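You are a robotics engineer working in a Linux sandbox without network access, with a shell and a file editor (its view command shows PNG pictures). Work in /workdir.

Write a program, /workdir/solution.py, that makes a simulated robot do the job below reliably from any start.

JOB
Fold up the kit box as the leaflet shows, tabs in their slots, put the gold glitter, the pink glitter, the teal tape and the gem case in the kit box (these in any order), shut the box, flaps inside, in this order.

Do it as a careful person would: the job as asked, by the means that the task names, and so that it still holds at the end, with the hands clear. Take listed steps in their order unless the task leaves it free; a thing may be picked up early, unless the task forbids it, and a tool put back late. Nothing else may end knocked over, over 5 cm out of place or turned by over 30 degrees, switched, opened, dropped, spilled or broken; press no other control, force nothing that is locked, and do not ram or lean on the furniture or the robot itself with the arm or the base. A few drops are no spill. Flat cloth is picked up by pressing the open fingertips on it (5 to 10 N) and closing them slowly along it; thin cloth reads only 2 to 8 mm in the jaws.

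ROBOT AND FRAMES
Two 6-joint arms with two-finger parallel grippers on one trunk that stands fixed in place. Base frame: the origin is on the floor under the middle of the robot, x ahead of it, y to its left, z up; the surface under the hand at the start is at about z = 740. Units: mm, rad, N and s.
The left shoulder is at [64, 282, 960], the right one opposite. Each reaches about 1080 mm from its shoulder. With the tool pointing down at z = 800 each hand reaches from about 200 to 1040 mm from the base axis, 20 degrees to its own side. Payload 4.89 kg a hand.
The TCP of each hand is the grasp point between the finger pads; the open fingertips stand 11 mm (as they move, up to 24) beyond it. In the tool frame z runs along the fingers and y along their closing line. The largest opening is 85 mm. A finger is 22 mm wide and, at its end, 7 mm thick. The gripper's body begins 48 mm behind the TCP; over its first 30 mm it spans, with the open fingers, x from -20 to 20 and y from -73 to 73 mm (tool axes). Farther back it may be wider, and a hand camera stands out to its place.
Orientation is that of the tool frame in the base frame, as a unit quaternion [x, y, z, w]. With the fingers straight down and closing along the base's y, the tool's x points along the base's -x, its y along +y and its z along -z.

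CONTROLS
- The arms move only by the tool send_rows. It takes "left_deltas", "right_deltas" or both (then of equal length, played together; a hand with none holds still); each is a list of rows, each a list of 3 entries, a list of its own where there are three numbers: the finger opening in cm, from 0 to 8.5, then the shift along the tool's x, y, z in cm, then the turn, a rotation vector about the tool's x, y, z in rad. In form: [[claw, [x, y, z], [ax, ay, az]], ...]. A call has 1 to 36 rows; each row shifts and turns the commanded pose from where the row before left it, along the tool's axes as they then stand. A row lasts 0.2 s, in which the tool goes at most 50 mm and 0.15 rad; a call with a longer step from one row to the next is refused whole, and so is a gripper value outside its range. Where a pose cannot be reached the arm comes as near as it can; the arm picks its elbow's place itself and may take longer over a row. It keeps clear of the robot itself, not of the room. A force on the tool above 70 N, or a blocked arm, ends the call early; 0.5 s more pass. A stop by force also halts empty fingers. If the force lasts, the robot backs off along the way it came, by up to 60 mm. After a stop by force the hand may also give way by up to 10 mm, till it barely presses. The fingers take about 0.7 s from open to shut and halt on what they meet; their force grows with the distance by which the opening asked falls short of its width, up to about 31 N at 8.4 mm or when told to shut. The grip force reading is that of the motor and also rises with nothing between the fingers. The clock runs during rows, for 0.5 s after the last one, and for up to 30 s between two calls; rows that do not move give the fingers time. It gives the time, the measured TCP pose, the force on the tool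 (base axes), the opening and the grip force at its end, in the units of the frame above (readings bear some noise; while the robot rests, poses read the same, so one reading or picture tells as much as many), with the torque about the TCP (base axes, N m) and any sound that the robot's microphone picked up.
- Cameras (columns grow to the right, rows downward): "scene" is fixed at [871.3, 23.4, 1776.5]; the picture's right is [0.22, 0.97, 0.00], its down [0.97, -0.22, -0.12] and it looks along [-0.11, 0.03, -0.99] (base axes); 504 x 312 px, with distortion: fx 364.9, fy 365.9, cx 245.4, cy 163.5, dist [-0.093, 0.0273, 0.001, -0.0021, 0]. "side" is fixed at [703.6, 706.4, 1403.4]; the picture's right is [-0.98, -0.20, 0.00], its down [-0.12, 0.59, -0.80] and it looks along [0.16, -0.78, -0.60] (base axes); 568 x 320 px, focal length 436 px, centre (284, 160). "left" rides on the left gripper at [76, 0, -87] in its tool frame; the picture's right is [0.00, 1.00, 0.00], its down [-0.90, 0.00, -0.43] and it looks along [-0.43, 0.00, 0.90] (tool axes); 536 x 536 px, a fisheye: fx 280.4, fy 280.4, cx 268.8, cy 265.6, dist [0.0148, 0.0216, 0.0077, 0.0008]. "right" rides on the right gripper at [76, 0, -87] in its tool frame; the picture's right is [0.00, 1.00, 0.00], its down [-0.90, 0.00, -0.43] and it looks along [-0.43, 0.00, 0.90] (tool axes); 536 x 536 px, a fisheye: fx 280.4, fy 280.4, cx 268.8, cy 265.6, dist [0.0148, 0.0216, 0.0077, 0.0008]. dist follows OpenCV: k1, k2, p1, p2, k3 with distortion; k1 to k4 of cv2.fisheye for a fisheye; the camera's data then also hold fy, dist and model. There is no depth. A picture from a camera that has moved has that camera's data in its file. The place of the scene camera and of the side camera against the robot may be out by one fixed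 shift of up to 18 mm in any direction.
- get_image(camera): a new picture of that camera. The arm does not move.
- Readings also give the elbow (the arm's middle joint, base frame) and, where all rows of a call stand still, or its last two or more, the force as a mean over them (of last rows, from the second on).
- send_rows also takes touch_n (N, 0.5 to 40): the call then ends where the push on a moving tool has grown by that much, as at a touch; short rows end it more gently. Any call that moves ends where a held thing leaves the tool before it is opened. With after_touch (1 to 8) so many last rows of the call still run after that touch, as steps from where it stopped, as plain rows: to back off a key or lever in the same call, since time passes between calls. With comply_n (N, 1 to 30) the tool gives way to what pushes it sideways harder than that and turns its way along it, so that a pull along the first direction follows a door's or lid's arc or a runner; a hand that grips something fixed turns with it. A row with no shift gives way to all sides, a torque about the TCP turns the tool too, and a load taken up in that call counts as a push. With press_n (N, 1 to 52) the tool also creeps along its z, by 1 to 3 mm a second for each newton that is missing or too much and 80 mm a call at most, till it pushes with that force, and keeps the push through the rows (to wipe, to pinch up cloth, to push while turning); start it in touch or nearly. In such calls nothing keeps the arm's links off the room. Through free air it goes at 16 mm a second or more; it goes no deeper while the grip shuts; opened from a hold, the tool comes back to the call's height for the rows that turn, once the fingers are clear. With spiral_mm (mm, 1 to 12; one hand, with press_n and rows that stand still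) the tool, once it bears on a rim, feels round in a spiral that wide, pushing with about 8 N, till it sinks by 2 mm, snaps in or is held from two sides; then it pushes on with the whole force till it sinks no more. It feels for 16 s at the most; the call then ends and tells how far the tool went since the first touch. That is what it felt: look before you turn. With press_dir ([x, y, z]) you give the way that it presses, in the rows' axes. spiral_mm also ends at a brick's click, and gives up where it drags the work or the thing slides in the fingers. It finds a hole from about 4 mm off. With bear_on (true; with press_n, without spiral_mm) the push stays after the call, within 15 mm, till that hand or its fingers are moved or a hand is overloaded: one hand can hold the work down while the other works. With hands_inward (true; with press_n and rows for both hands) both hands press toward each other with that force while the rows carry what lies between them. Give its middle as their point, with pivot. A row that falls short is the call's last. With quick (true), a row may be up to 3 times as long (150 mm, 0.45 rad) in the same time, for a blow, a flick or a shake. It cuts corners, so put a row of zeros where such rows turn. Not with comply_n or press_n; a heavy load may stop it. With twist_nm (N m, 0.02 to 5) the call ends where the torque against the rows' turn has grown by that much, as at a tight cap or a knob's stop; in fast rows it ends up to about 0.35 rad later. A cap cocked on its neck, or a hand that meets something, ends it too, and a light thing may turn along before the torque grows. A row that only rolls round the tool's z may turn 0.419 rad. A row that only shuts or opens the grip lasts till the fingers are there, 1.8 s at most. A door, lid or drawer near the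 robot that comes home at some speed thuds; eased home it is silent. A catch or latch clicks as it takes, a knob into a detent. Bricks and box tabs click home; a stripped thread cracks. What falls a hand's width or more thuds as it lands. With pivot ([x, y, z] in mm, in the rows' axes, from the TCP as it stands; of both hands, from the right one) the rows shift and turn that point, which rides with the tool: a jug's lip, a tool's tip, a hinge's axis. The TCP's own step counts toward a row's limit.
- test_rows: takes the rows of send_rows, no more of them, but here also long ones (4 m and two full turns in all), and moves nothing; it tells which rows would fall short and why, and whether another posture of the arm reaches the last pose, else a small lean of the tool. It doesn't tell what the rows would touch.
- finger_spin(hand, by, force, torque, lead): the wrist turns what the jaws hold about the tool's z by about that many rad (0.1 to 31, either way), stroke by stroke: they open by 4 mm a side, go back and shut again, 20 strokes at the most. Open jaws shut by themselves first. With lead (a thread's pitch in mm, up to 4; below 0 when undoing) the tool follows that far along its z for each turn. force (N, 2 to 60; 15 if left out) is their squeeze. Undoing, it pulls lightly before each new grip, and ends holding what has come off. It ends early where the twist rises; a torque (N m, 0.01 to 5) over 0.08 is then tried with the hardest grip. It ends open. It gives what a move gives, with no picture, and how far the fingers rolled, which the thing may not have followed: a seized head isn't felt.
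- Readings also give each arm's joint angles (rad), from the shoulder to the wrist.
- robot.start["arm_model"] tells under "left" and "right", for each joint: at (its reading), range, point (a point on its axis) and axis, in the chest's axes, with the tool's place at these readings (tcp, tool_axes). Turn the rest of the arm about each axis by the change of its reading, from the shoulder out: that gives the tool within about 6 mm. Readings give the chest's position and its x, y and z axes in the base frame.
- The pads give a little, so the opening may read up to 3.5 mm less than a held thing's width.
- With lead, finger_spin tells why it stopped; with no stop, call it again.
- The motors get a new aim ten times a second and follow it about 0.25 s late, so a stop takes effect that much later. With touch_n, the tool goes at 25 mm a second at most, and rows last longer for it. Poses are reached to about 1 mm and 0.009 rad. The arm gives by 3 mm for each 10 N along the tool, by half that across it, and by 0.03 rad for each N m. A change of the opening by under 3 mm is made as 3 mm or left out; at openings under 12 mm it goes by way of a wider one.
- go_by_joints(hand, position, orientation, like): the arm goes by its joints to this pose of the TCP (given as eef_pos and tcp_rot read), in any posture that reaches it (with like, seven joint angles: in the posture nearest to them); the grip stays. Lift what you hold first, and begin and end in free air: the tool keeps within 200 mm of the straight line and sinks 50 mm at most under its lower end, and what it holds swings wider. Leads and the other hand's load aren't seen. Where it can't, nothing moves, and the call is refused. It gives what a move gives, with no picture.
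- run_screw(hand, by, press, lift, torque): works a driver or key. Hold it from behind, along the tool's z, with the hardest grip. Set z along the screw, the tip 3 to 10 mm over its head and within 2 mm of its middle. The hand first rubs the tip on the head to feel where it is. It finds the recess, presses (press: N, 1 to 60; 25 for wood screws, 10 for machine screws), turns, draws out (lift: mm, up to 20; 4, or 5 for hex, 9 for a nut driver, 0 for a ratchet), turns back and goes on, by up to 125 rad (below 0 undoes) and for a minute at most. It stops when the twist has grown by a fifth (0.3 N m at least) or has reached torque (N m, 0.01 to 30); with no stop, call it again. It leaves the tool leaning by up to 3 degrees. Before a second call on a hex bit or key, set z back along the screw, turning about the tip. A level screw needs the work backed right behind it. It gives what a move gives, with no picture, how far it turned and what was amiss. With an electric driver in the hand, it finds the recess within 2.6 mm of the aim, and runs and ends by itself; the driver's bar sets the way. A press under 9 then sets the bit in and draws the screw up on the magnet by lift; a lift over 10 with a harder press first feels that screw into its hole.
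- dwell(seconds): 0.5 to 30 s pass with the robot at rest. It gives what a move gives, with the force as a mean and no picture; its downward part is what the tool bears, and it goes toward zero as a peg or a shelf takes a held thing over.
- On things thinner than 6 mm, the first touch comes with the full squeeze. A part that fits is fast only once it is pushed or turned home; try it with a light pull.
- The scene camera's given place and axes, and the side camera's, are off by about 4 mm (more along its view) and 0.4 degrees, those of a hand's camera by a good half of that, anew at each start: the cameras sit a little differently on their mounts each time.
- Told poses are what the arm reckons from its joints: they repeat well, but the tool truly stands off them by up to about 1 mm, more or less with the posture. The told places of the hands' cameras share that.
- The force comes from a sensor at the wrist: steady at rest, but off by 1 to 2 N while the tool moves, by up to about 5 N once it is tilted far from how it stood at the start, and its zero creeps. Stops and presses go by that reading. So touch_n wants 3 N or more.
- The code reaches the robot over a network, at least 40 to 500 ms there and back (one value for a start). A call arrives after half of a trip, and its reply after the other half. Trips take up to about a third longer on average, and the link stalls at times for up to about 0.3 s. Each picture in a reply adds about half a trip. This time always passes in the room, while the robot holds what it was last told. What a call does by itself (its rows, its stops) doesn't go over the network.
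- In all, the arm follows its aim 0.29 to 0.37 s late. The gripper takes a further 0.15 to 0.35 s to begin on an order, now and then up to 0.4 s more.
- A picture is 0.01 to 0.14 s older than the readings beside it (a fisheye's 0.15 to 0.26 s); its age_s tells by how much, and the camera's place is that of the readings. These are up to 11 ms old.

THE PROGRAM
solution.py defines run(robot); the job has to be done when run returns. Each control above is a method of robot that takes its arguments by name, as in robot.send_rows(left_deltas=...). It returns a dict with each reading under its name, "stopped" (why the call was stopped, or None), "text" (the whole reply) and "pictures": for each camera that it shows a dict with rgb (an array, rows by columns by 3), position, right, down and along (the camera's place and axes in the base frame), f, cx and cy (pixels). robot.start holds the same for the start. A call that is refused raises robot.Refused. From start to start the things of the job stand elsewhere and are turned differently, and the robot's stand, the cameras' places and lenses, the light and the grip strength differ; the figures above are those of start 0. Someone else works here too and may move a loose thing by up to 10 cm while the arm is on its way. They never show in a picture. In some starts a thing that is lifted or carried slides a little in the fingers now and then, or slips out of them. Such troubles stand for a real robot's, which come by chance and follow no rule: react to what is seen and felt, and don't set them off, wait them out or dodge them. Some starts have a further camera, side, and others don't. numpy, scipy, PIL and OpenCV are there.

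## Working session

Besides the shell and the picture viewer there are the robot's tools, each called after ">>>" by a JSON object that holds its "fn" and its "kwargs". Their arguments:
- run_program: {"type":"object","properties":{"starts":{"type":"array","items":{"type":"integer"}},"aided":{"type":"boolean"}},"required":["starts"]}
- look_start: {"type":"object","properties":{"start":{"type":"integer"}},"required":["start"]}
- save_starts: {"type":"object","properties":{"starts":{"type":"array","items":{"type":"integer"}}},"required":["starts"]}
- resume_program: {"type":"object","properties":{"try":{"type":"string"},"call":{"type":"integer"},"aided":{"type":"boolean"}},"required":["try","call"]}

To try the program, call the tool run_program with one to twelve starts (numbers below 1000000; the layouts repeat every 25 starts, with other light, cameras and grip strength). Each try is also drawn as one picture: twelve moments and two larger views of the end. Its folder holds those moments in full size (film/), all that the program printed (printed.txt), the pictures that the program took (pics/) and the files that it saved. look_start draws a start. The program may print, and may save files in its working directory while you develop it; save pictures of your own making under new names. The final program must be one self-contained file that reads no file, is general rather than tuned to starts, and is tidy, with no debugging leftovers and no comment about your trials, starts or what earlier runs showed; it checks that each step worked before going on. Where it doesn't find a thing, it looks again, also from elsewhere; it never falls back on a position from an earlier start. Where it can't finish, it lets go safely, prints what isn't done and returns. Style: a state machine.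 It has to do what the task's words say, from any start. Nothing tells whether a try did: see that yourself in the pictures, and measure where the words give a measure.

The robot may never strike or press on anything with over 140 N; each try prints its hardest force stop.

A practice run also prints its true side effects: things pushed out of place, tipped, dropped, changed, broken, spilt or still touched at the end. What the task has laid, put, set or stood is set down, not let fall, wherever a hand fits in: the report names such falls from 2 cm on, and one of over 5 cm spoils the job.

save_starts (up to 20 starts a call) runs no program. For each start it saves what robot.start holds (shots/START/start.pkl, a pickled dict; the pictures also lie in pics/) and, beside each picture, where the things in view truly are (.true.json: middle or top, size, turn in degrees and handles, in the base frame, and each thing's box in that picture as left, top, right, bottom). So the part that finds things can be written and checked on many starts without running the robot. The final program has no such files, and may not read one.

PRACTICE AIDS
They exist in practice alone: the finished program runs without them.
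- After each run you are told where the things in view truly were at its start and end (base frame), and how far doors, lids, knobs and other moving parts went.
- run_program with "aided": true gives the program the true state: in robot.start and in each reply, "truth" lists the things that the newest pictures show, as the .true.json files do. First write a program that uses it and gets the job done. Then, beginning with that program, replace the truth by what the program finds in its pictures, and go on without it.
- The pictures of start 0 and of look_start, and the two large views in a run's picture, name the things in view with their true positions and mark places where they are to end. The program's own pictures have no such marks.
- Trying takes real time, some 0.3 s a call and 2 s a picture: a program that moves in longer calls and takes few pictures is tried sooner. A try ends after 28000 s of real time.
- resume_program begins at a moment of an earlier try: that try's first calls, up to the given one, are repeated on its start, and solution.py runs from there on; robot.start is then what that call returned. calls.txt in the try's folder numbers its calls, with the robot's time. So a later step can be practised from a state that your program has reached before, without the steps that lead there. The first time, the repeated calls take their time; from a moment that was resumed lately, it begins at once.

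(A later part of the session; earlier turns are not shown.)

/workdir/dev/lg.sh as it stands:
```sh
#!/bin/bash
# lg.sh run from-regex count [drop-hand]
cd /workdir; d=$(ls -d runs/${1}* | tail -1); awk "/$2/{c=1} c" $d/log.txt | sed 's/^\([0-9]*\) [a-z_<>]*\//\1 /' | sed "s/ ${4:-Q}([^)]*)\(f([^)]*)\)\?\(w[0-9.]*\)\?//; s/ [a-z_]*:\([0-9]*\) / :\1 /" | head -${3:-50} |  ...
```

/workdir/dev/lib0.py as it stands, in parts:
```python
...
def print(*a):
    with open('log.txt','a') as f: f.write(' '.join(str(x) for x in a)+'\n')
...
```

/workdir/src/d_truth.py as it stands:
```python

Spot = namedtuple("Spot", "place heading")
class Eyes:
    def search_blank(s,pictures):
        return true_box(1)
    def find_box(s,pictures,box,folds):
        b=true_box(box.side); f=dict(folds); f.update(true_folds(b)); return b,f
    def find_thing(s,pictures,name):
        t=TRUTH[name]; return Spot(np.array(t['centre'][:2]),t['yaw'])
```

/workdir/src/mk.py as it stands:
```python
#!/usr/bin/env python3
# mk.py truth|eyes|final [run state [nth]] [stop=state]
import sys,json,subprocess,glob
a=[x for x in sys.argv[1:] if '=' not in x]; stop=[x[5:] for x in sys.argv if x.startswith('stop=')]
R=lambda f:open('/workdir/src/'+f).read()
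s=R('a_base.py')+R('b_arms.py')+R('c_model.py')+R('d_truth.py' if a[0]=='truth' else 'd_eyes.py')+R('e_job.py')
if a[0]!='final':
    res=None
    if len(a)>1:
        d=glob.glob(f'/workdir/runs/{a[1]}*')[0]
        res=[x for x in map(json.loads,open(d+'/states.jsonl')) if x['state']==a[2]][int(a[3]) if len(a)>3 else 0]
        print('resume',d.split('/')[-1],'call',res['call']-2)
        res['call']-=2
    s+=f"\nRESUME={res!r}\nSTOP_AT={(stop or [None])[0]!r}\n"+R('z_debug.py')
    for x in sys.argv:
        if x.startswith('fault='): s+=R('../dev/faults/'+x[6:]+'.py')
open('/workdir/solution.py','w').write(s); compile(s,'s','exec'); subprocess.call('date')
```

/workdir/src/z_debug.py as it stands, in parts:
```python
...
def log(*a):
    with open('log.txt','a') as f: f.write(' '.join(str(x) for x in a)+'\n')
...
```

```bash
cd /workdir; dev/lg.sh 041 TROUBLE 66 L | grep -v ":233\|:203\|:224"
```

```text
!! TROUBLE fold_front_wall injected
123 :210 F(52,-63,19.3)f(1,2,2)w29.5 |2,-1,-0 WT=46 IW=115
127 :695 F(-9,-65,163.8) |2,0,-0
LOOK d(1,1,-0) m0.48 err(-1.4,0.3,-0.0) FW50/52 WT15/27 nBE-2/-12
== fold_front_wall after call 129 t=308
130 :754 F(-1,-190,111.0) |1,-0,0
133 :935 F(50,-81,97.3)w84.5 |1,-0,0
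134 :936 F(51,-34,65.9)f(-2,-0,0)w85.2 |1,-0,0 fFE=89 FW=87
135 :940 F(51,-41,66.1)f(-2,-0,-0)w72.5 |1,-0,0
136 :940 F(51,-49,64.0)f(-2,-0,-0)w56.8 |1,-0,0
137 :940 F(50,-50,54.6)f(-3,-1,-1)w46.5 |1,-0,0
138 :947 F(50,-49,53.5)w41.5 |1,-0,0
139 :947 F(50,-51,42.8)w38.0 |1,-0,0 WT=31 IW=85
140 :947 F(50,-54,34.7)f(-0,-0,2)w32.5 |1,-0,0 WT=36 IW=96
141 :947 F(50,-56,28.8)f(1,2,2)w27.5 |1,-0,0 WT=39 IW=104
142 :947 F(50,-57,25.0)f(2,3,2)w23.5 |1,-0,0 IW=110
143 :947 F(50,-60,22.2)f(2,4,3)w19.2 |1,-0,0 WT=46 IW=114
144 :947 F(50,-62,20.0)f(2,2,2)w14.0 |1,-0,0 FW=90 WT=50 IW=120 LOST
145 :947 F(51,-62,18.8)f(-2,2,2)w13.5 |1,-0,0 LOST
146 :947 F(52,-63,18.5)f(-2,3,2)w13.5 |2,-0,0
147 :210 F(52,-64,18.0)f(-2,-1,0)w9.2 |2,-1,0 WT=58
!! TROUBLE fold_front_wall injected
148 :210 F(53,-64,19.8)f(0,2,2)w29.5 |2,-1,0 WT=46 IW=114
152 :695 F(-8,-66,164.7) |2,-0,0
LOOK d(1,1,-0) m0.49 err(-1.4,1.6,-0.1) FW52/52 WT11/29 nBE-2/-12
== fold_front_wall after call 154 t=359
155 :754 F(0,-191,110.9) |1,-2,0
158 :935 F(52,-81,96.9)w84.0 |1,-2,0
159 :936 F(53,-33,65.1)f(-3,-1,-2)w84.5 |2,-2,0 fFE=90 FW=89
160 :940 F(52,-41,65.2)f(-3,-0,0)w72.0 |2,-2,0
161 :940 F(53,-49,63.3)f(-3,0,-1)w57.2 |2,-2,0
162 :940 F(53,-49,54.1)w46.8 |2,-2,0
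163 :947 F(53,-49,53.0)f(-1,-2,1)w42.5 |2,-2,0
164 :947 F(52,-51,42.6)w38.8 |2,-2,0 WT=33 IW=82
165 :947 F(53,-54,34.1)f(0,-0,3)w32.5 |2,-2,0 WT=37 IW=94
166 :947 F(52,-56,28.3)f(0,0,3)w29.2 |2,-2,0 IW=102
167 :947 F(53,-58,24.8)f(2,1,3)w24.5 |2,-2,0 WT=42 IW=109
168 :947 F(52,-60,21.2)f(2,3,2)w19.5 |2,-2,0 WT=46 IW=114
169 :947 F(53,-63,18.9)f(-2,3,2)w13.5 |2,-2,0 WT=51 IW=120 LOST
170 :947 F(53,-63,18.9)f(2,1,2)w13.5 |2,-2,0
171 :210 F(52,-65,18.5)f(2,-3,2)w9.2 |2,-2,0 WT=58
174 :1061 |2,0,0
177 :1066 F(52,-65,18.4)f(3,4,1)w9.2 |3,-1,-1 t2 IW=118
178 :210 F(53,-65,18.2)w13.2 |3,-2,-1 t2 nS=90 WT=93 fS=90 IW=87 heard: click, click
179 :1068 F(53,-65,18.1)w13.2 |3,-2,-1 t2
182 :1078 |3,-1,-1
183 :210 F(52,-66,19.3)w34.5 |3,-1,-1
185 :779 F(54,-62,63.0) |3,-1,-1
```

```bash
cd /workdir/src; ./mk.py eyes; cat > ../dev/sum.sh <<'EOF'
#!/bin/bash
# sum.sh runprefix : troubles, worst look error, highest forces, end
cd /workdir; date; for d in runs/${1}*; do python3 - $d <<'PY'
import sys,re,numpy as np
d=sys.argv[1]; L=open(d+'/log.txt').read().split('\n'); st=''; top={}; err=[]; o=[]
for l in L:
    if l.startswith('== '): st=l.split()[1]
    if l.startswith('!!') or 'Error' in l or ' STOP' in l or 'thud' in l: o.append(l[:130])
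    m=re.search(r'err\((.*?)\)',l)
    if m: err.append([float(x) for x in m.group(1).split(',')])
    if l.startswith('LOOK'):
        v=[float(x) for x in re.search(r'd\((.*?)\)',l).group(1).split(',')]
        if st!='survey' and (max(abs(v[0]),abs(v[1]))>8 or abs(v[2])>3): o.append(f'{st} moved{v}')
    for m in re.finditer(r'f\((.*?)\)',l):
        f=np.linalg.norm([float(x) for x in m.group(1).split(',')]); top[st]=max(top.get(st,0),f)
print(d[5:],L[-2][:16],'err',np.abs(err).max(0) if err else '','F',{k[-5:]:int(v) for k,v in top.items() if v>(52 if k.startswith('fold') else 20)},*o,sep=' ')
PY
done
EOF
chmod +x ../dev/sum.sh
```

```text
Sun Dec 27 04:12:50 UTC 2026
```

>>> {"fn": "run_program", "kwargs": {"starts": [35,26,31,36,39,41,42,43,44,45], "aided": true}}

```text
start 35: the program ran to its end; ended at 836 s after 342 calls; force stops 0; side effects: none; picture: runs/042_start35/film.png
truly, at the start (base frame, mm): kit box middle [799.0, -33.0, 741.0], turned -1.0 degrees; gold glitter middle [1026.0, -59.0, 758.0], turned 94.0 degrees; kit box inside top [799.0, -32.0, 743.0], turned -1.0 degrees; pink glitter middle [1016.0, 91.0, 758.0], turned 94.0 degrees; teal tape middle [1021.0, 16.0, 757.0], turned 94.0 degrees; gem case middle [1011.0, 171.0, 757.0], turned 94.0 degrees; kit box left front ear middle [686.0, -125.0, 741.0], turned to -0.0 degrees (shut 90.0, open 0.0); kit box inner wall middle [797.0, -182.0, 741.0], turned to -0.0 degrees (shut 90.0, open 0.0); kit box left side middle [687.0, -32.0, 741.0], turned to -0.0 degrees (shut 90.0, open 0.0); kit box wall top middle [798.0, -154.0, 741.0], turned to -0.0 degrees (shut 90.0, open 0.0); kit box front wall middle [798.0, -125.0, 741.0], turned to -0.0 degrees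 (shut 90.0, open 0.0); kit box left lid wing middle [700.0, 149.0, 741.0], turned to 0.0 degrees (shut 90.0, open 0.0); kit box left back ear middle [688.0, 59.0, 741.0], turned to 0.0 degrees (shut 90.0, open 0.0); kit box lid flap middle [801.0, 227.0, 741.0], turned to 0.0 degrees (shut 90.0, open 0.0); kit box lid middle [800.0, 145.0, 741.0], turned to -0.0 degrees (shut 90.0, open 0.0); kit box right front ear middle [909.0, -127.0, 741.0], turned to -0.0 degrees (shut 90.0, open 0.0)
truly, at the end (base frame, mm): kit box middle [747.0, -108.0, 741.0], turned 0.0 degrees; gold glitter middle [746.0, -139.0, 753.0], turned -1.0 degrees; kit box inside top [747.0, -107.0, 743.0], turned 0.0 degrees; pink glitter middle [744.0, -84.0, 753.0], turned 0.0 degrees; teal tape middle [793.0, -108.0, 752.0], turned -77.0 degrees; gem case middle [693.0, -109.0, 752.0], turned -90.0 degrees; kit box wall top middle [747.0, -172.0, 791.0], turned to 92.4 degrees (shut 90.0, open 0.0); kit box lid middle [747.0, -101.0, 791.0], turned to 92.8 degrees (shut 90.0, open 0.0); kit box lid flap middle [747.0, -164.0, 770.0], turned to 86.8 degrees (shut 90.0, open 0.0); kit box front wall middle [747.0, -175.0, 767.0], turned to 89.4 degrees (shut 90.0, open 0.0); kit box inner wall middle [747.0, -168.0, 767.0], turned to 86.7 degrees (shut 90.0, open 0.0); kit box left front ear middle [689.0, -172.0, 767.0], turned to 89.6 degrees (shut 90.0, open 0.0); kit box back wall middle [747.0, -41.0, 767.0], turned to 87.5 degrees (shut 90.0, open 0.0); kit box right front ear middle [804.0, -172.0, 767.0], turned to 89.6 degrees (shut 90.0, open 0.0); kit box left back ear middle [689.0, -45.0, 767.0], turned to 89.4 degrees (shut 90.0, open 0.0); kit box right back ear middle [806.0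, -45.0, 767.0], turned to 89.4 degrees (shut 90.0, open 0.0)
truly, parts that move: kit box left front ear turns from 90 (shut) to 0 (open) degrees: -0 at the start, -26.3 to 148.4 on the way, 89.6 at the end; kit box inner wall turns from 90 (shut) to 0 (open) degrees: -0 at the start, -0 to 123.6 on the way, 86.7 at the end; kit box left side turns from 90 (shut) to 0 (open) degrees: -0 at the start, -0 to 145.6 on the way, 89.8 at the end; kit box wall top turns from 90 (shut) to 0 (open) degrees: -0 at the start, -0 to 95.1 on the way, 92.4 at the end; kit box front wall turns from 90 (shut) to 0 (open) degrees: -0 at the start, -0.1 to 90.6 on the way, 89.4 at the end; kit box left lid wing turns from 90 (shut) to 0 (open) degrees: 0 at the start, 0 to 159 on the way, 90.6 at the end; kit box left back ear turns from 90 (shut) to 0 (open) degrees: 0 at the start, -26.2 to 148.8 on the way, 89.4 at the end; kit box lid flap turns from 90 (shut) to 0 (open) degrees: 0 at the start, 0 to 112.9 on the way, 86.8 at the end
done

start 26: the program ran to its end; ended at 795 s after 339 calls; force stops 0; side effects: none; picture: runs/042_start26/film.png
truly, at the start (base frame, mm): kit box middle [773.0, -92.0, 741.0], turned 168.0 degrees; gold glitter middle [987.0, 189.0, 758.0], turned -94.0 degrees; kit box inside top [773.0, -94.0, 743.0], turned 168.0 degrees; pink glitter middle [976.0, 40.0, 758.0], turned -94.0 degrees; teal tape middle [981.0, 114.0, 757.0], turned -94.0 degrees; gem case middle [970.0, -40.0, 757.0], turned -94.0 degrees; kit box lid middle [736.0, -267.0, 741.0], turned to -0.0 degrees (shut 90.0, open 0.0); kit box right lid wing middle [637.0, -249.0, 741.0], turned to 0.0 degrees (shut 90.0, open 0.0); kit box lid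 flap middle [720.0, -347.0, 741.0], turned to 0.0 degrees (shut 90.0, open 0.0); kit box back wall middle [754.0, -182.0, 741.0], turned to -0.0 degrees (shut 90.0, open 0.0); kit box right back ear middle [645.0, -159.0, 741.0], turned to 0.0 degrees (shut 90.0, open 0.0); kit box left lid wing middle [834.0, -290.0, 741.0], turned to 0.0 degrees (shut 90.0, open 0.0); kit box left back ear middle [863.0, -204.0, 741.0], turned to 0.0 degrees (shut 90.0, open 0.0); kit box right side middle [664.0, -69.0, 741.0], turned to -0.0 degrees (shut 90.0, open 0.0); kit box left side middle [882.0, -115.0, 741.0], turned to -0.0 degrees (shut 90.0, open 0.0); kit box front wall middle [792.0, -2.0, 741.0], turned to -0.0 degrees (shut 90.0, open 0.0)
truly, at the end (base frame, mm): kit box middle [747.0, 109.0, 741.0], turned -180.0 degrees; gold glitter middle [745.0, 136.0, 753.0], turned 0.0 degrees; kit box inside top [747.0, 107.0, 743.0], turned -180.0 degrees; pink glitter middle [746.0, 82.0, 753.0], turned -1.0 degrees; teal tape middle [796.0, 108.0, 752.0], turned -90.0 degrees; gem case middle [692.0, 108.0, 752.0], turned 90.0 degrees; kit box wall top middle [747.0, 173.0, 791.0], turned to 92.5 degrees (shut 90.0, open 0.0); kit box lid middle [747.0, 102.0, 790.0], turned to 93.7 degrees (shut 90.0, open 0.0); kit box lid flap middle [747.0, 164.0, 768.0], turned to 86.0 degrees (shut 90.0, open 0.0); kit box front wall middle [747.0, 176.0, 767.0], turned to 89.4 degrees (shut 90.0, open 0.0); kit box inner wall middle [747.0, 169.0, 767.0], turned to 86.7 degrees (shut 90.0, open 0.0); kit box right front ear middle [689.0, 172.0, 767.0], turned to 89.6 degrees (shut 90.0, open 0.0); kit box back wall middle [747.0, 41.0, 767.0], turned to 87.6 degrees (shut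 90.0, open 0.0); kit box left front ear middle [804.0, 173.0, 767.0], turned to 89.6 degrees (shut 90.0, open 0.0); kit box right back ear middle [688.0, 46.0, 767.0], turned to 89.5 degrees (shut 90.0, open 0.0); kit box left back ear middle [805.0, 46.0, 767.0], turned to 89.4 degrees (shut 90.0, open 0.0)
truly, parts that move: kit box lid turns from 90 (shut) to 0 (open) degrees: -0 at the start, -1 to 93.7 on the way, 93.7 at the end; kit box right lid wing turns from 90 (shut) to 0 (open) degrees: 0 at the start, 0 to 159.2 on the way, 89.9 at the end; kit box lid flap turns from 90 (shut) to 0 (open) degrees: 0 at the start, 0 to 113.3 on the way, 86 at the end; kit box back wall turns from 90 (shut) to 0 (open) degrees: -0 at the start, -1.3 to 90.5 on the way, 87.6 at the end; kit box right back ear turns from 90 (shut) to 0 (open) degrees: 0 at the start, -22.1 to 151.4 on the way, 89.5 at the end; kit box left lid wing turns from 90 (shut) to 0 (open) degrees: 0 at the start, 0 to 160 on the way, 95.1 at the end; kit box left back ear turns from 90 (shut) to 0 (open) degrees: 0 at the start, -24 to 151.8 on the way, 89.4 at the end; kit box right side turns from 90 (shut) to 0 (open) degrees: -0 at the start, -0 to 144 on the way, 89.8 at the end
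done

start 31: the program ran to its end; ended at 891 s after 359 calls; force stops 0; side effects: none; picture: runs/042_start31/film.png
truly, at the start (base frame, mm): kit box middle [744.0, -83.0, 741.0], turned -7.0 degrees; gold glitter middle [962.0, 115.0, 758.0], turned -91.0 degrees; kit box inside top [745.0, -81.0, 743.0], turned -7.0 degrees; pink glitter middle [960.0, -35.0, 758.0], turned -91.0 degrees; teal tape middle [961.0, 40.0, 757.0], turned -91.0 degrees; gem case middle [959.0, -115.0, 757.0], turned -91.0 degrees; kit box left front ear middle [622.0, -161.0, 741.0], turned to -0.0 degrees (shut 90.0, open 0.0); kit box left lid wing middle [667.0, 110.0, 741.0], turned to 0.0 degrees (shut 90.0, open 0.0); kit box lid flap middle [777.0, 175.0, 741.0], turned to 0.0 degrees (shut 90.0, open 0.0); kit box left side middle [634.0, -69.0, 741.0], turned to -0.0 degrees (shut 90.0, open 0.0); kit box inner wall middle [726.0, -230.0, 741.0], turned to -0.0 degrees (shut 90.0, open 0.0); kit box wall top middle [729.0, -202.0, 741.0], turned to -0.0 degrees (shut 90.0, open 0.0); kit box front wall middle [733.0, -174.0, 741.0], turned to -0.0 degrees (shut 90.0, open 0.0); kit box lid middle [766.0, 94.0, 741.0], turned to -0.0 degrees (shut 90.0, open 0.0); kit box left back ear middle [645.0, 22.0, 741.0], turned to 0.0 degrees (shut 90.0, open 0.0); kit box back wall middle [756.0, 8.0, 741.0], turned to -0.0 degrees (shut 90.0, open 0.0)
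truly, at the end (base frame, mm): kit box middle [746.0, -108.0, 741.0], turned 0.0 degrees; gold glitter middle [745.0, -137.0, 753.0], turned -180.0 degrees; kit box inside top [746.0, -107.0, 743.0], turned 0.0 degrees; pink glitter middle [746.0, -81.0, 753.0], turned -178.0 degrees; teal tape middle [795.0, -109.0, 752.0], turned 91.0 degrees; gem case middle [694.0, -109.0, 752.0], turned -90.0 degrees; kit box wall top middle [746.0, -172.0, 791.0], turned to 92.5 degrees (shut 90.0, open 0.0); kit box lid middle [746.0, -101.0, 792.0], turned to 92.4 degrees (shut 90.0, open 0.0); kit box lid flap middle [746.0, -163.0, 771.0], turned to 87.2 degrees (shut 90.0, open 0.0); kit box front wall middle [746.0, -175.0, 767.0], turned to 89.4 degrees (shut 90.0, open 0.0); kit box inner wall middle [746.0, -168.0, 767.0], turned to 86.7 degrees (shut 90.0, open 0.0); kit box left front ear middle [689.0, -172.0, 767.0], turned to 89.6 degrees (shut 90.0, open 0.0); kit box back wall middle [746.0, -41.0, 767.0], turned to 87.5 degrees (shut 90.0, open 0.0); kit box right front ear middle [804.0, -172.0, 767.0], turned to 89.6 degrees (shut 90.0, open 0.0); kit box left back ear middle [688.0, -45.0, 767.0], turned to 89.9 degrees (shut 90.0, open 0.0); kit box right back ear middle [805.0, -45.0, 767.0], turned to 89.7 degrees (shut 90.0, open 0.0)
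truly, parts that move: kit box left front ear turns from 90 (shut) to 0 (open) degrees: -0 at the start, -23 to 145.8 on the way, 89.6 at the end; kit box left lid wing turns from 90 (shut) to 0 (open) degrees: 0 at the start, 0 to 158.1 on the way, 90.2 at the end; kit box lid flap turns from 90 (shut) to 0 (open) degrees: 0 at the start, 0 to 113.3 on the way, 87.2 at the end; kit box left side turns from 90 (shut) to 0 (open) degrees: -0 at the start, -0 to 144.4 on the way, 89.8 at the end; kit box inner wall turns from 90 (shut) to 0 (open) degrees: -0 at the start, -0 to 125.6 on the way, 86.7 at the end; kit box wall top turns from 90 (shut) to 0 (open) degrees: -0 at the start, -0 to 95.1 on the way, 92.5 at the end; kit box front wall turns from 90 (shut) to 0 (open) degrees: -0 at the start, -0.2 to 90.6 on the way, 89.4 at the end; kit box lid turns from 90 (shut) to 0 (open) degrees: -0 at the start, -0.9 to 92.4 on the way, 92.4 at the end
fold_sides: the panel's edge was not felt
done

start 36: the program ran to its end; ended at 823 s after 354 calls; force stops 0; side effects: none; picture: runs/042_start36/film.png
truly, at the start (base frame, mm): kit box middle [781.0, -86.0, 741.0], turned 7.0 degrees; gold glitter middle [976.0, 136.0, 758.0], turned -91.0 degrees; kit box inside top [781.0, -84.0, 743.0], turned 7.0 degrees; pink glitter middle [974.0, -14.0, 758.0], turned -91.0 degrees; teal tape middle [975.0, 61.0, 757.0], turned -91.0 degrees; gem case middle [972.0, -94.0, 757.0], turned -91.0 degrees; kit box left lid wing middle [660.0, 82.0, 741.0], turned to 0.0 degrees (shut 90.0, open 0.0); kit box lid flap middle [751.0, 172.0, 741.0], turned to 0.0 degrees (shut 90.0, open 0.0); kit box left front ear middle [681.0, -191.0, 741.0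], turned to -0.0 degrees (shut 90.0, open 0.0); kit box lid middle [760.0, 91.0, 741.0], turned to -0.0 degrees (shut 90.0, open 0.0); kit box left back ear middle [660.0, -9.0, 741.0], turned to 0.0 degrees (shut 90.0, open 0.0); kit box inner wall middle [799.0, -233.0, 741.0], turned to -0.0 degrees (shut 90.0, open 0.0); kit box wall top middle [795.0, -205.0, 741.0], turned to -0.0 degrees (shut 90.0, open 0.0); kit box front wall middle [792.0, -177.0, 741.0], turned to -0.0 degrees (shut 90.0, open 0.0); kit box left side middle [670.0, -99.0, 741.0], turned to -0.0 degrees (shut 90.0, open 0.0); kit box back wall middle [770.0, 5.0, 741.0], turned to -0.0 degrees (shut 90.0, open 0.0)
truly, at the end (base frame, mm): kit box middle [750.0, -108.0, 741.0], turned 0.0 degrees; gold glitter middle [746.0, -135.0, 753.0], turned 178.0 degrees; kit box inside top [750.0, -107.0, 743.0], turned 0.0 degrees; pink glitter middle [745.0, -80.0, 753.0], turned 179.0 degrees; teal tape middle [797.0, -109.0, 752.0], turned 88.0 degrees; gem case middle [695.0, -109.0, 752.0], turned -90.0 degrees; kit box wall top middle [750.0, -172.0, 791.0], turned to 92.5 degrees (shut 90.0, open 0.0); kit box lid middle [750.0, -101.0, 791.0], turned to 93.0 degrees (shut 90.0, open 0.0); kit box lid flap middle [750.0, -164.0, 770.0], turned to 86.7 degrees (shut 90.0, open 0.0); kit box front wall middle [750.0, -175.0, 767.0], turned to 89.4 degrees (shut 90.0, open 0.0); kit box inner wall middle [750.0, -168.0, 767.0], turned to 86.6 degrees (shut 90.0, open 0.0); kit box left front ear middle [693.0, -172.0, 767.0], turned to 89.6 degrees (shut 90.0, open 0.0); kit box back wall middle [750.0, -41.0, 767.0], turned to 87.5 degrees (shut 90.0, open 0.0); kit box right front ear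 middle [807.0, -172.0, 767.0], turned to 89.6 degrees (shut 90.0, open 0.0); kit box left back ear middle [692.0, -45.0, 767.0], turned to 89.5 degrees (shut 90.0, open 0.0); kit box right back ear middle [809.0, -45.0, 767.0], turned to 89.4 degrees (shut 90.0, open 0.0)
truly, parts that move: kit box left lid wing turns from 90 (shut) to 0 (open) degrees: 0 at the start, 0 to 158.4 on the way, 89.9 at the end; kit box lid flap turns from 90 (shut) to 0 (open) degrees: 0 at the start, -0.2 to 115.5 on the way, 86.7 at the end; kit box left front ear turns from 90 (shut) to 0 (open) degrees: -0 at the start, -27.7 to 145.3 on the way, 89.6 at the end; kit box lid turns from 90 (shut) to 0 (open) degrees: -0 at the start, -0.9 to 93 on the way, 93 at the end; kit box left back ear turns from 90 (shut) to 0 (open) degrees: 0 at the start, -27.7 to 152.1 on the way, 89.5 at the end; kit box inner wall turns from 90 (shut) to 0 (open) degrees: -0 at the start, -0.1 to 124.8 on the way, 86.6 at the end; kit box wall top turns from 90 (shut) to 0 (open) degrees: -0 at the start, -0 to 95.1 on the way, 92.5 at the end; kit box front wall turns from 90 (shut) to 0 (open) degrees: -0 at the start, -0.2 to 90.6 on the way, 89.4 at the end
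done

start 39: the program ran to its end; ended at 959 s after 340 calls; force stops 0; side effects: none; picture: runs/042_start39/film.png
truly, at the start (base frame, mm): kit box middle [754.0, 87.0, 741.0], turned 1.0 degrees; gold glitter middle [970.0, 95.0, 758.0], turned -91.0 degrees; kit box inside top [754.0, 89.0, 743.0], turned 1.0 degrees; pink glitter middle [967.0, -55.0, 758.0], turned -91.0 degrees; teal tape middle [969.0, 20.0, 757.0], turned -91.0 degrees; gem case middle [966.0, -135.0, 757.0], turned -91.0 degrees; kit box left back ear middle [641.0, 176.0, 741.0], turned to 0.0 degrees (shut 90.0, open 0.0); kit box left lid wing middle [651.0, 266.0, 741.0], turned to 0.0 degrees (shut 90.0, open 0.0); kit box left side middle [643.0, 85.0, 741.0], turned to -0.0 degrees (shut 90.0, open 0.0); kit box left front ear middle [644.0, -8.0, 741.0], turned to -0.0 degrees (shut 90.0, open 0.0); kit box back wall middle [753.0, 179.0, 741.0], turned to -0.0 degrees (shut 90.0, open 0.0); kit box lid middle [751.0, 265.0, 741.0], turned to -0.0 degrees (shut 90.0, open 0.0); kit box inner wall middle [757.0, -61.0, 741.0], turned to -0.0 degrees (shut 90.0, open 0.0); kit box wall top middle [756.0, -33.0, 741.0], turned to -0.0 degrees (shut 90.0, open 0.0); kit box lid flap middle [750.0, 347.0, 741.0], turned to 0.0 degrees (shut 90.0, open 0.0); kit box front wall middle [756.0, -5.0, 741.0], turned to -0.0 degrees (shut 90.0, open 0.0)
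truly, at the end (base frame, mm): kit box middle [747.0, -108.0, 741.0], turned 0.0 degrees; gold glitter middle [746.0, -137.0, 753.0], turned -180.0 degrees; kit box inside top [747.0, -107.0, 743.0], turned 0.0 degrees; pink glitter middle [745.0, -81.0, 753.0], turned 180.0 degrees; teal tape middle [795.0, -108.0, 752.0], turned 90.0 degrees; gem case middle [695.0, -110.0, 752.0], turned -90.0 degrees; kit box wall top middle [746.0, -172.0, 791.0], turned to 92.4 degrees (shut 90.0, open 0.0); kit box lid middle [747.0, -101.0, 792.0], turned to 92.5 degrees (shut 90.0, open 0.0); kit box lid flap middle [746.0, -164.0, 771.0], turned to 87.2 degrees (shut 90.0, open 0.0); kit box front wall middle [746.0, -175.0, 767.0], turned to 89.4 degrees (shut 90.0, open 0.0); kit box inner wall middle [746.0, -168.0, 767.0], turned to 86.8 degrees (shut 90.0, open 0.0); kit box left front ear middle [689.0, -172.0, 767.0], turned to 89.6 degrees (shut 90.0, open 0.0); kit box back wall middle [747.0, -41.0, 767.0], turned to 87.5 degrees (shut 90.0, open 0.0); kit box right front ear middle [804.0, -172.0, 767.0], turned to 89.6 degrees (shut 90.0, open 0.0); kit box left back ear middle [688.0, -45.0, 767.0], turned to 89.4 degrees (shut 90.0, open 0.0); kit box right back ear middle [805.0, -45.0, 767.0], turned to 89.4 degrees (shut 90.0, open 0.0)
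truly, parts that move: kit box left back ear turns from 90 (shut) to 0 (open) degrees: 0 at the start, -27.9 to 149.7 on the way, 89.4 at the end; kit box left lid wing turns from 90 (shut) to 0 (open) degrees: 0 at the start, 0 to 158.5 on the way, 90 at the end; kit box left side turns from 90 (shut) to 0 (open) degrees: -0 at the start, -0 to 146.4 on the way, 89.8 at the end; kit box left front ear turns from 90 (shut) to 0 (open) degrees: -0 at the start, -27.9 to 147.3 on the way, 89.6 at the end; kit box back wall turns from 90 (shut) to 0 (open) degrees: -0 at the start, -1.5 to 90.5 on the way, 87.5 at the end; kit box lid turns from 90 (shut) to 0 (open) degrees: -0 at the start, -0.9 to 92.5 on the way, 92.5 at the end; kit box inner wall turns from 90 (shut) to 0 (open) degrees: -0 at the start, -0 to 128 on the way, 86.8 at the end; kit box wall top turns from 90 (shut) to 0 (open) degrees: -0 at the start, -0 to 95.1 on the way, 92.4 at the end
done

start 41: the program ran to its end; ended at 854 s after 340 calls; force stops 0; side effects: none; picture: runs/042_start41/film.png
truly, at the start (base frame, mm): kit box middle [754.0, -62.0, 741.0], turned 6.0 degrees; gold glitter middle [958.0, 119.0, 758.0], turned -87.0 degrees; kit box inside top [754.0, -60.0, 743.0], turned 6.0 degrees; pink glitter middle [965.0, -31.0, 758.0], turned -87.0 degrees; teal tape middle [961.0, 44.0, 757.0], turned -87.0 degrees; gem case middle [969.0, -110.0, 757.0], turned -87.0 degrees; kit box lid flap middle [728.0, 197.0, 741.0], turned to 0.0 degrees (shut 90.0, open 0.0); kit box left front ear middle [652.0, -165.0, 741.0], turned to -0.0 degrees (shut 90.0, open 0.0); kit box inner wall middle [769.0, -209.0, 741.0], turned to -0.0 degrees (shut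 90.0, open 0.0); kit box lid middle [736.0, 115.0, 741.0], turned to -0.0 degrees (shut 90.0, open 0.0); kit box wall top middle [766.0, -182.0, 741.0], turned to -0.0 degrees (shut 90.0, open 0.0); kit box left lid wing middle [636.0, 108.0, 741.0], turned to 0.0 degrees (shut 90.0, open 0.0); kit box front wall middle [763.0, -153.0, 741.0], turned to -0.0 degrees (shut 90.0, open 0.0); kit box right lid wing middle [836.0, 128.0, 741.0], turned to 0.0 degrees (shut 90.0, open 0.0); kit box left side middle [643.0, -73.0, 741.0], turned to -0.0 degrees (shut 90.0, open 0.0); kit box back wall middle [745.0, 29.0, 741.0], turned to -0.0 degrees (shut 90.0, open 0.0)
truly, at the end (base frame, mm): kit box middle [746.0, -107.0, 741.0], turned 0.0 degrees; gold glitter middle [745.0, -137.0, 753.0], turned 179.0 degrees; kit box inside top [746.0, -106.0, 743.0], turned 0.0 degrees; pink glitter middle [745.0, -77.0, 753.0], turned -180.0 degrees; teal tape middle [792.0, -107.0, 752.0], turned 90.0 degrees; gem case middle [692.0, -106.0, 752.0], turned -90.0 degrees; kit box wall top middle [746.0, -171.0, 791.0], turned to 92.6 degrees (shut 90.0, open 0.0); kit box lid middle [746.0, -100.0, 791.0], turned to 93.0 degrees (shut 90.0, open 0.0); kit box lid flap middle [746.0, -163.0, 770.0], turned to 86.7 degrees (shut 90.0, open 0.0); kit box front wall middle [746.0, -174.0, 767.0], turned to 89.4 degrees (shut 90.0, open 0.0); kit box inner wall middle [746.0, -167.0, 767.0], turned to 86.6 degrees (shut 90.0, open 0.0); kit box left front ear middle [689.0, -171.0, 767.0], turned to 89.6 degrees (shut 90.0, open 0.0); kit box back wall middle [746.0, -40.0, 767.0], turned to 87.5 degrees (shut 90.0, open 0.0); kit box left back ear middle [688.0, -44.0, 767.0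], turned to 89.6 degrees (shut 90.0, open 0.0); kit box right back ear middle [805.0, -44.0, 767.0], turned to 89.4 degrees (shut 90.0, open 0.0); kit box left lid wing middle [664.0, -103.0, 772.0], turned to 90.5 degrees (shut 90.0, open 0.0)
truly, parts that move: kit box lid flap turns from 90 (shut) to 0 (open) degrees: 0 at the start, 0 to 114.7 on the way, 86.7 at the end; kit box left front ear turns from 90 (shut) to 0 (open) degrees: -0 at the start, -27.9 to 145.4 on the way, 89.6 at the end; kit box inner wall turns from 90 (shut) to 0 (open) degrees: -0 at the start, -0 to 124.4 on the way, 86.6 at the end; kit box lid turns from 90 (shut) to 0 (open) degrees: -0 at the start, -0.9 to 93 on the way, 93 at the end; kit box wall top turns from 90 (shut) to 0 (open) degrees: -0 at the start, -0 to 95.1 on the way, 92.6 at the end; kit box left lid wing turns from 90 (shut) to 0 (open) degrees: 0 at the start, 0 to 158.7 on the way, 90.5 at the end; kit box front wall turns from 90 (shut) to 0 (open) degrees: -0 at the start, -0.2 to 90.6 on the way, 89.4 at the end; kit box right lid wing turns from 90 (shut) to 0 (open) degrees: 0 at the start, 0 to 158.2 on the way, 94.3 at the end
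done

start 42: the program ran to its end; ended at 921 s after 339 calls; force stops 0; side effects: none; picture: runs/042_start42/film.png
truly, at the start (base frame, mm): kit box middle [756.0, -118.0, 741.0], turned -8.0 degrees; gold glitter middle [990.0, 96.0, 758.0], turned -88.0 degrees; kit box inside top [757.0, -116.0, 743.0], turned -8.0 degrees; pink glitter middle [995.0, -54.0, 758.0], turned -88.0 degrees; teal tape middle [993.0, 21.0, 757.0], turned -88.0 degrees; gem case middle [998.0, -134.0, 757.0], turned -88.0 degrees; kit box inner wall middle [737.0, -265.0, 741.0], turned to -0.0 degrees (shut 90.0, open 0.0); kit box left lid wing middle [681.0, 75.0, 741.0], turned to 0.0 degrees (shut 90.0, open 0.0); kit box left front ear middle [634.0, -195.0, 741.0], turned to -0.0 degrees (shut 90.0, open 0.0); kit box wall top middle [740.0, -237.0, 741.0], turned to -0.0 degrees (shut 90.0, open 0.0); kit box front wall middle [744.0, -209.0, 741.0], turned to -0.0 degrees (shut 90.0, open 0.0); kit box lid flap middle [791.0, 140.0, 741.0], turned to 0.0 degrees (shut 90.0, open 0.0); kit box left back ear middle [658.0, -12.0, 741.0], turned to 0.0 degrees (shut 90.0, open 0.0); kit box lid middle [780.0, 59.0, 741.0], turned to -0.0 degrees (shut 90.0, open 0.0); kit box left side middle [646.0, -103.0, 741.0], turned to -0.0 degrees (shut 90.0, open 0.0); kit box right front ear middle [855.0, -224.0, 741.0], turned to -0.0 degrees (shut 90.0, open 0.0)
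truly, at the end (base frame, mm): kit box middle [746.0, -109.0, 741.0], turned 0.0 degrees; gold glitter middle [745.0, -135.0, 753.0], turned 180.0 degrees; kit box inside top [746.0, -107.0, 743.0], turned 0.0 degrees; pink glitter middle [744.0, -84.0, 753.0], turned -180.0 degrees; teal tape middle [796.0, -109.0, 752.0], turned 90.0 degrees; gem case middle [698.0, -109.0, 752.0], turned -91.0 degrees; kit box wall top middle [746.0, -173.0, 791.0], turned to 92.3 degrees (shut 90.0, open 0.0); kit box lid middle [746.0, -102.0, 791.0], turned to 92.8 degrees (shut 90.0, open 0.0); kit box lid flap middle [746.0, -164.0, 770.0], turned to 86.9 degrees (shut 90.0, open 0.0); kit box front wall middle [746.0, -176.0, 767.0], turned to 89.4 degrees (shut 90.0, open 0.0); kit box inner wall middle [746.0, -169.0, 767.0], turned to 86.8 degrees (shut 90.0, open 0.0); kit box left front ear middle [689.0, -173.0, 767.0], turned to 89.6 degrees (shut 90.0, open 0.0); kit box back wall middle [746.0, -41.0, 767.0], turned to 87.5 degrees (shut 90.0, open 0.0); kit box right front ear middle [803.0, -172.0, 767.0], turned to 89.6 degrees (shut 90.0, open 0.0); kit box left back ear middle [687.0, -46.0, 767.0], turned to 89.4 degrees (shut 90.0, open 0.0); kit box right back ear middle [804.0, -45.0, 767.0], turned to 89.4 degrees (shut 90.0, open 0.0)
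truly, parts that move: kit box inner wall turns from 90 (shut) to 0 (open) degrees: -0 at the start, -0 to 125 on the way, 86.8 at the end; kit box left lid wing turns from 90 (shut) to 0 (open) degrees: 0 at the start, 0 to 158.9 on the way, 90.4 at the end; kit box left front ear turns from 90 (shut) to 0 (open) degrees: -0 at the start, -25.1 to 146.1 on the way, 89.6 at the end; kit box wall top turns from 90 (shut) to 0 (open) degrees: -0 at the start, -0 to 95.1 on the way, 92.3 at the end; kit box front wall turns from 90 (shut) to 0 (open) degrees: -0 at the start, -0.1 to 90.5 on the way, 89.4 at the end; kit box lid flap turns from 90 (shut) to 0 (open) degrees: 0 at the start, 0 to 114.9 on the way, 86.9 at the end; kit box left back ear turns from 90 (shut) to 0 (open) degrees: 0 at the start, -25 to 150.3 on the way, 89.4 at the end; kit box lid turns from 90 (shut) to 0 (open) degrees: -0 at the start, -1 to 92.8 on the way, 92.8 at the end
done

start 43: the program ran to its end; ended at 789 s after 340 calls; force stops 0; side effects: none; picture: runs/042_start43/film.png
truly, at the start (base frame, mm): kit box middle [775.0, -107.0, 741.0], turned 11.0 degrees; gold glitter middle [982.0, 116.0, 758.0], turned -89.0 degrees; kit box inside top [774.0, -105.0, 743.0], turned 11.0 degrees; pink glitter middle [985.0, -34.0, 758.0], turned -89.0 degrees; teal tape middle [983.0, 41.0, 757.0], turned -89.0 degrees; gem case middle [986.0, -114.0, 757.0], turned -89.0 degrees; kit box lid flap middle [725.0, 149.0, 741.0], turned to 0.0 degrees (shut 90.0, open 0.0); kit box lid middle [740.0, 68.0, 741.0], turned to -0.0 degrees (shut 90.0, open 0.0); kit box left front ear middle [683.0, -219.0, 741.0], turned to -0.0 degrees (shut 90.0, open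 0.0); kit box left lid wing middle [641.0, 52.0, 741.0], turned to 0.0 degrees (shut 90.0, open 0.0); kit box right lid wing middle [838.0, 90.0, 741.0], turned to 0.0 degrees (shut 90.0, open 0.0); kit box left side middle [665.0, -128.0, 741.0], turned to -0.0 degrees (shut 90.0, open 0.0); kit box wall top middle [798.0, -225.0, 741.0], turned to -0.0 degrees (shut 90.0, open 0.0); kit box front wall middle [792.0, -197.0, 741.0], turned to -0.0 degrees (shut 90.0, open 0.0); kit box inner wall middle [803.0, -252.0, 741.0], turned to -0.0 degrees (shut 90.0, open 0.0); kit box back wall middle [757.0, -17.0, 741.0], turned to -0.0 degrees (shut 90.0, open 0.0)
truly, at the end (base frame, mm): kit box middle [744.0, -108.0, 741.0], turned 0.0 degrees; gold glitter middle [743.0, -138.0, 753.0], turned -180.0 degrees; kit box inside top [744.0, -106.0, 743.0], turned 0.0 degrees; pink glitter middle [743.0, -82.0, 753.0], turned -180.0 degrees; teal tape middle [788.0, -107.0, 752.0], turned 89.0 degrees; gem case middle [695.0, -107.0, 752.0], turned -90.0 degrees; kit box wall top middle [744.0, -171.0, 791.0], turned to 92.6 degrees (shut 90.0, open 0.0); kit box lid middle [744.0, -101.0, 791.0], turned to 92.6 degrees (shut 90.0, open 0.0); kit box lid flap middle [744.0, -163.0, 771.0], turned to 87.0 degrees (shut 90.0, open 0.0); kit box front wall middle [744.0, -175.0, 767.0], turned to 89.4 degrees (shut 90.0, open 0.0); kit box inner wall middle [744.0, -167.0, 767.0], turned to 86.6 degrees (shut 90.0, open 0.0); kit box left front ear middle [687.0, -171.0, 767.0], turned to 89.6 degrees (shut 90.0, open 0.0); kit box back wall middle [745.0, -40.0, 767.0], turned to 87.5 degrees (shut 90.0, open 0.0); kit box right front ear middle [801.0, -171.0, 767.0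], turned to 89.6 degrees (shut 90.0, open 0.0); kit box left back ear middle [686.0, -44.0, 767.0], turned to 89.5 degrees (shut 90.0, open 0.0); kit box right back ear middle [803.0, -44.0, 767.0], turned to 89.4 degrees (shut 90.0, open 0.0)
truly, parts that move: kit box lid flap turns from 90 (shut) to 0 (open) degrees: 0 at the start, 0 to 111.6 on the way, 87 at the end; kit box lid turns from 90 (shut) to 0 (open) degrees: -0 at the start, -0.9 to 92.6 on the way, 92.6 at the end; kit box left front ear turns from 90 (shut) to 0 (open) degrees: -0 at the start, -26 to 146.1 on the way, 89.6 at the end; kit box left lid wing turns from 90 (shut) to 0 (open) degrees: 0 at the start, 0 to 158.3 on the way, 90.4 at the end; kit box right lid wing turns from 90 (shut) to 0 (open) degrees: 0 at the start, 0 to 159.6 on the way, 95.1 at the end; kit box left side turns from 90 (shut) to 0 (open) degrees: -0 at the start, -0 to 145.5 on the way, 89.8 at the end; kit box wall top turns from 90 (shut) to 0 (open) degrees: -0 at the start, -0 to 95.1 on the way, 92.6 at the end; kit box front wall turns from 90 (shut) to 0 (open) degrees: -0 at the start, -0.1 to 90.6 on the way, 89.4 at the end
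done

start 44: the program ran to its end; ended at 905 s after 363 calls; force stops 0; side effects: none; picture: runs/042_start44/film.png
truly, at the start (base frame, mm): kit box middle [767.0, -54.0, 741.0], turned 20.0 degrees; gold glitter middle [954.0, 117.0, 758.0], turned -88.0 degrees; kit box inside top [767.0, -52.0, 743.0], turned 20.0 degrees; pink glitter middle [959.0, -33.0, 758.0], turned -88.0 degrees; teal tape middle [956.0, 42.0, 757.0], turned -88.0 degrees; gem case middle [961.0, -113.0, 757.0], turned -88.0 degrees; kit box left front ear middle [693.0, -178.0, 741.0], turned to -0.0 degrees (shut 90.0, open 0.0); kit box lid flap middle [680.0, 191.0, 741.0], turned to 0.0 degrees (shut 90.0, open 0.0); kit box inner wall middle [817.0, -193.0, 741.0], turned to -0.0 degrees (shut 90.0, open 0.0); kit box wall top middle [808.0, -167.0, 741.0], turned to -0.0 degrees (shut 90.0, open 0.0); kit box lid middle [708.0, 114.0, 741.0], turned to -0.0 degrees (shut 90.0, open 0.0); kit box left lid wing middle [612.0, 83.0, 741.0], turned to 0.0 degrees (shut 90.0, open 0.0); kit box front wall middle [798.0, -140.0, 741.0], turned to -0.0 degrees (shut 90.0, open 0.0); kit box left side middle [662.0, -91.0, 741.0], turned to -0.0 degrees (shut 90.0, open 0.0); kit box right lid wing middle [802.0, 151.0, 741.0], turned to 0.0 degrees (shut 90.0, open 0.0); kit box back wall middle [737.0, 33.0, 741.0], turned to -0.0 degrees (shut 90.0, open 0.0)
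truly, at the end (base frame, mm): kit box middle [746.0, -108.0, 741.0], turned 0.0 degrees; gold glitter middle [745.0, -135.0, 753.0], turned 179.0 degrees; kit box inside top [746.0, -106.0, 743.0], turned 0.0 degrees; pink glitter middle [744.0, -79.0, 753.0], turned 179.0 degrees; teal tape middle [795.0, -106.0, 752.0], turned 89.0 degrees; gem case middle [696.0, -104.0, 752.0], turned -89.0 degrees; kit box wall top middle [746.0, -172.0, 791.0], turned to 92.4 degrees (shut 90.0, open 0.0); kit box lid middle [746.0, -101.0, 792.0], turned to 92.3 degrees (shut 90.0, open 0.0); kit box lid flap middle [746.0, -163.0, 771.0], turned to 87.3 degrees (shut 90.0, open 0.0); kit box front wall middle [746.0, -175.0, 767.0], turned to 89.4 degrees (shut 90.0, open 0.0); kit box inner wall middle [746.0, -168.0, 767.0], turned to 86.8 degrees (shut 90.0, open 0.0); kit box left front ear middle [688.0, -171.0, 767.0], turned to 89.6 degrees (shut 90.0, open 0.0); kit box back wall middle [746.0, -40.0, 767.0], turned to 87.5 degrees (shut 90.0, open 0.0); kit box right front ear middle [803.0, -172.0, 767.0], turned to 89.6 degrees (shut 90.0, open 0.0); kit box left back ear middle [688.0, -44.0, 767.0], turned to 89.7 degrees (shut 90.0, open 0.0); kit box right back ear middle [805.0, -45.0, 767.0], turned to 89.4 degrees (shut 90.0, open 0.0)
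truly, parts that move: kit box left front ear turns from 90 (shut) to 0 (open) degrees: -0 at the start, -27.9 to 147.2 on the way, 89.6 at the end; kit box lid flap turns from 90 (shut) to 0 (open) degrees: 0 at the start, 0 to 112 on the way, 87.3 at the end; kit box inner wall turns from 90 (shut) to 0 (open) degrees: -0 at the start, -0 to 124.4 on the way, 86.8 at the end; kit box wall top turns from 90 (shut) to 0 (open) degrees: -0 at the start, -0.2 to 95 on the way, 92.4 at the end; kit box lid turns from 90 (shut) to 0 (open) degrees: -0 at the start, -1 to 92.3 on the way, 92.3 at the end; kit box left lid wing turns from 90 (shut) to 0 (open) degrees: 0 at the start, 0 to 158.6 on the way, 90.3 at the end; kit box front wall turns from 90 (shut) to 0 (open) degrees: -0 at the start, -0.2 to 90.6 on the way, 89.4 at the end; kit box left side turns from 90 (shut) to 0 (open) degrees: -0 at the start, -0 to 146.4 on the way, 89.8 at the end
pack: stopped in row 11 (right hand): the held thing left the tool; the commanded pose is now the measured one
pack: something is in the way of the fingers
done

start 45: the program ran to its end; ended at 823 s after 345 calls; force stops 0; side effects: none; picture: runs/042_start45/film.png
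truly, at the start (base frame, mm): kit box middle [771.0, 28.0, 741.0], turned 24.0 degrees; gold glitter middle [987.0, 184.0, 758.0], turned -94.0 degrees; kit box inside top [770.0, 30.0, 743.0], turned 24.0 degrees; pink glitter middle [977.0, 34.0, 758.0], turned -94.0 degrees; teal tape middle [982.0, 109.0, 757.0], turned -94.0 degrees; gem case middle [972.0, -46.0, 757.0], turned -94.0 degrees; kit box left lid wing middle [606.0, 153.0, 741.0], turned to 0.0 degrees (shut 90.0, open 0.0); kit box lid flap middle [666.0, 266.0, 741.0], turned to 0.0 degrees (shut 90.0, open 0.0); kit box lid middle [699.0, 191.0, 741.0], turned to -0.0 degrees (shut 90.0, open 0.0); kit box left back ear middle [632.0, 67.0, 741.0], turned to 0.0 degrees (shut 90.0, open 0.0); kit box back wall middle [734.0, 112.0, 741.0], turned to -0.0 degrees (shut 90.0, open 0.0); kit box right lid wing middle [790.0, 235.0, 741.0], turned to 0.0 degrees (shut 90.0, open 0.0); kit box left side middle [669.0, -17.0, 741.0], turned to -0.0 degrees (shut 90.0, open 0.0); kit box left front ear middle [707.0, -101.0, 741.0], turned to -0.0 degrees (shut 90.0, open 0.0); kit box right back ear middle [836.0, 157.0, 741.0], turned to 0.0 degrees (shut 90.0, open 0.0); kit box inner wall middle [831.0, -107.0, 741.0], turned to -0.0 degrees (shut 90.0, open 0.0)
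truly, at the end (base frame, mm): kit box middle [745.0, -107.0, 741.0], turned 0.0 degrees; gold glitter middle [744.0, -135.0, 753.0], turned 178.0 degrees; kit box inside top [745.0, -106.0, 743.0], turned 0.0 degrees; pink glitter middle [743.0, -81.0, 753.0], turned 179.0 degrees; teal tape middle [795.0, -108.0, 752.0], turned 89.0 degrees; gem case middle [699.0, -107.0, 752.0], turned -91.0 degrees; kit box wall top middle [745.0, -171.0, 791.0], turned to 92.5 degrees (shut 90.0, open 0.0); kit box lid middle [745.0, -100.0, 791.0], turned to 92.6 degrees (shut 90.0, open 0.0); kit box lid flap middle [745.0, -162.0, 771.0], turned to 87.0 degrees (shut 90.0, open 0.0); kit box front wall middle [745.0, -174.0, 767.0], turned to 89.4 degrees (shut 90.0, open 0.0); kit box inner wall middle [745.0, -167.0, 767.0], turned to 86.7 degrees (shut 90.0, open 0.0); kit box left front ear middle [688.0, -171.0, 767.0], turned to 89.6 degrees (shut 90.0, open 0.0); kit box back wall middle [745.0, -40.0, 767.0], turned to 87.5 degrees (shut 90.0, open 0.0); kit box right front ear middle [802.0, -170.0, 767.0], turned to 89.6 degrees (shut 90.0, open 0.0); kit box left back ear middle [686.0, -44.0, 767.0], turned to 89.4 degrees (shut 90.0, open 0.0); kit box right back ear middle [803.0, -44.0, 767.0], turned to 89.4 degrees (shut 90.0, open 0.0)
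truly, parts that move: kit box left lid wing turns from 90 (shut) to 0 (open) degrees: 0 at the start, 0 to 157.9 on the way, 90.2 at the end; kit box lid flap turns from 90 (shut) to 0 (open) degrees: 0 at the start, 0 to 114.3 on the way, 87 at the end; kit box lid turns from 90 (shut) to 0 (open) degrees: -0 at the start, -1 to 92.6 on the way, 92.6 at the end; kit box left back ear turns from 90 (shut) to 0 (open) degrees: 0 at the start, -25.5 to 153.9 on the way, 89.4 at the end; kit box back wall turns from 90 (shut) to 0 (open) degrees: -0 at the start, -1.3 to 90.5 on the way, 87.5 at the end; kit box right lid wing turns from 90 (shut) to 0 (open) degrees: 0 at the start, 0 to 157.6 on the way, 93.9 at the end; kit box left side turns from 90 (shut) to 0 (open) degrees: -0 at the start, -0 to 145.3 on the way, 89.8 at the end; kit box left front ear turns from 90 (shut) to 0 (open) degrees: -0 at the start, -25.5 to 149.9 on the way, 89.6 at the end
done
```

```bash
cd /workdir; dev/sum.sh 042
```

```text
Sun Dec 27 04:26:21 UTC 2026
042_start26 == end 794.7 err [1.8 1.8 0.3] F {'_wall': 42, 't_lid': 47}
042_start31 == end 889.8 err [2.1 2.7 0.3] F {'_wall': 44, 't_lid': 47} !! TROUBLE fold_sides the panel's edge was not felt
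042_start35 == end 835.3 err [3.1 1.4 0.4] F {'_wall': 42, 't_lid': 47}
042_start36 == end 822.9 err [1.6 6.6 0.5] F {'_wall': 43, 't_lid': 47} lay_blank moved[23.0, -3.0, 2.0]
042_start39 == end 957.5 err [2.4 1.  0.5] F {'_wall': 43, 't_lid': 48}
042_start41 == end 853.1 err [3.1 1.1 0.5] F {'_wall': 44, 't_lid': 46}
042_start42 == end 919.5 err [2.9 1.3 0.4] F {'_wall': 42, 't_lid': 48}
042_start43 == end 789.2 err [2.9 1.8 0.4] F {'_wall': 43, 't_lid': 46}
042_start44 == end 904.0 err [3.  2.7 0.6] F {'_wall': 43, 't_lid': 45} !! TROUBLE pack stopped in row 11 (right hand): the held thing left the tool; the commanded pose is now the measured one !! TROUBLE pack something is in the way of the fingers
042_start45 == end 822.3 err [1.5 1.1 0.6] F {'_wall': 42, 't_lid': 47}
```

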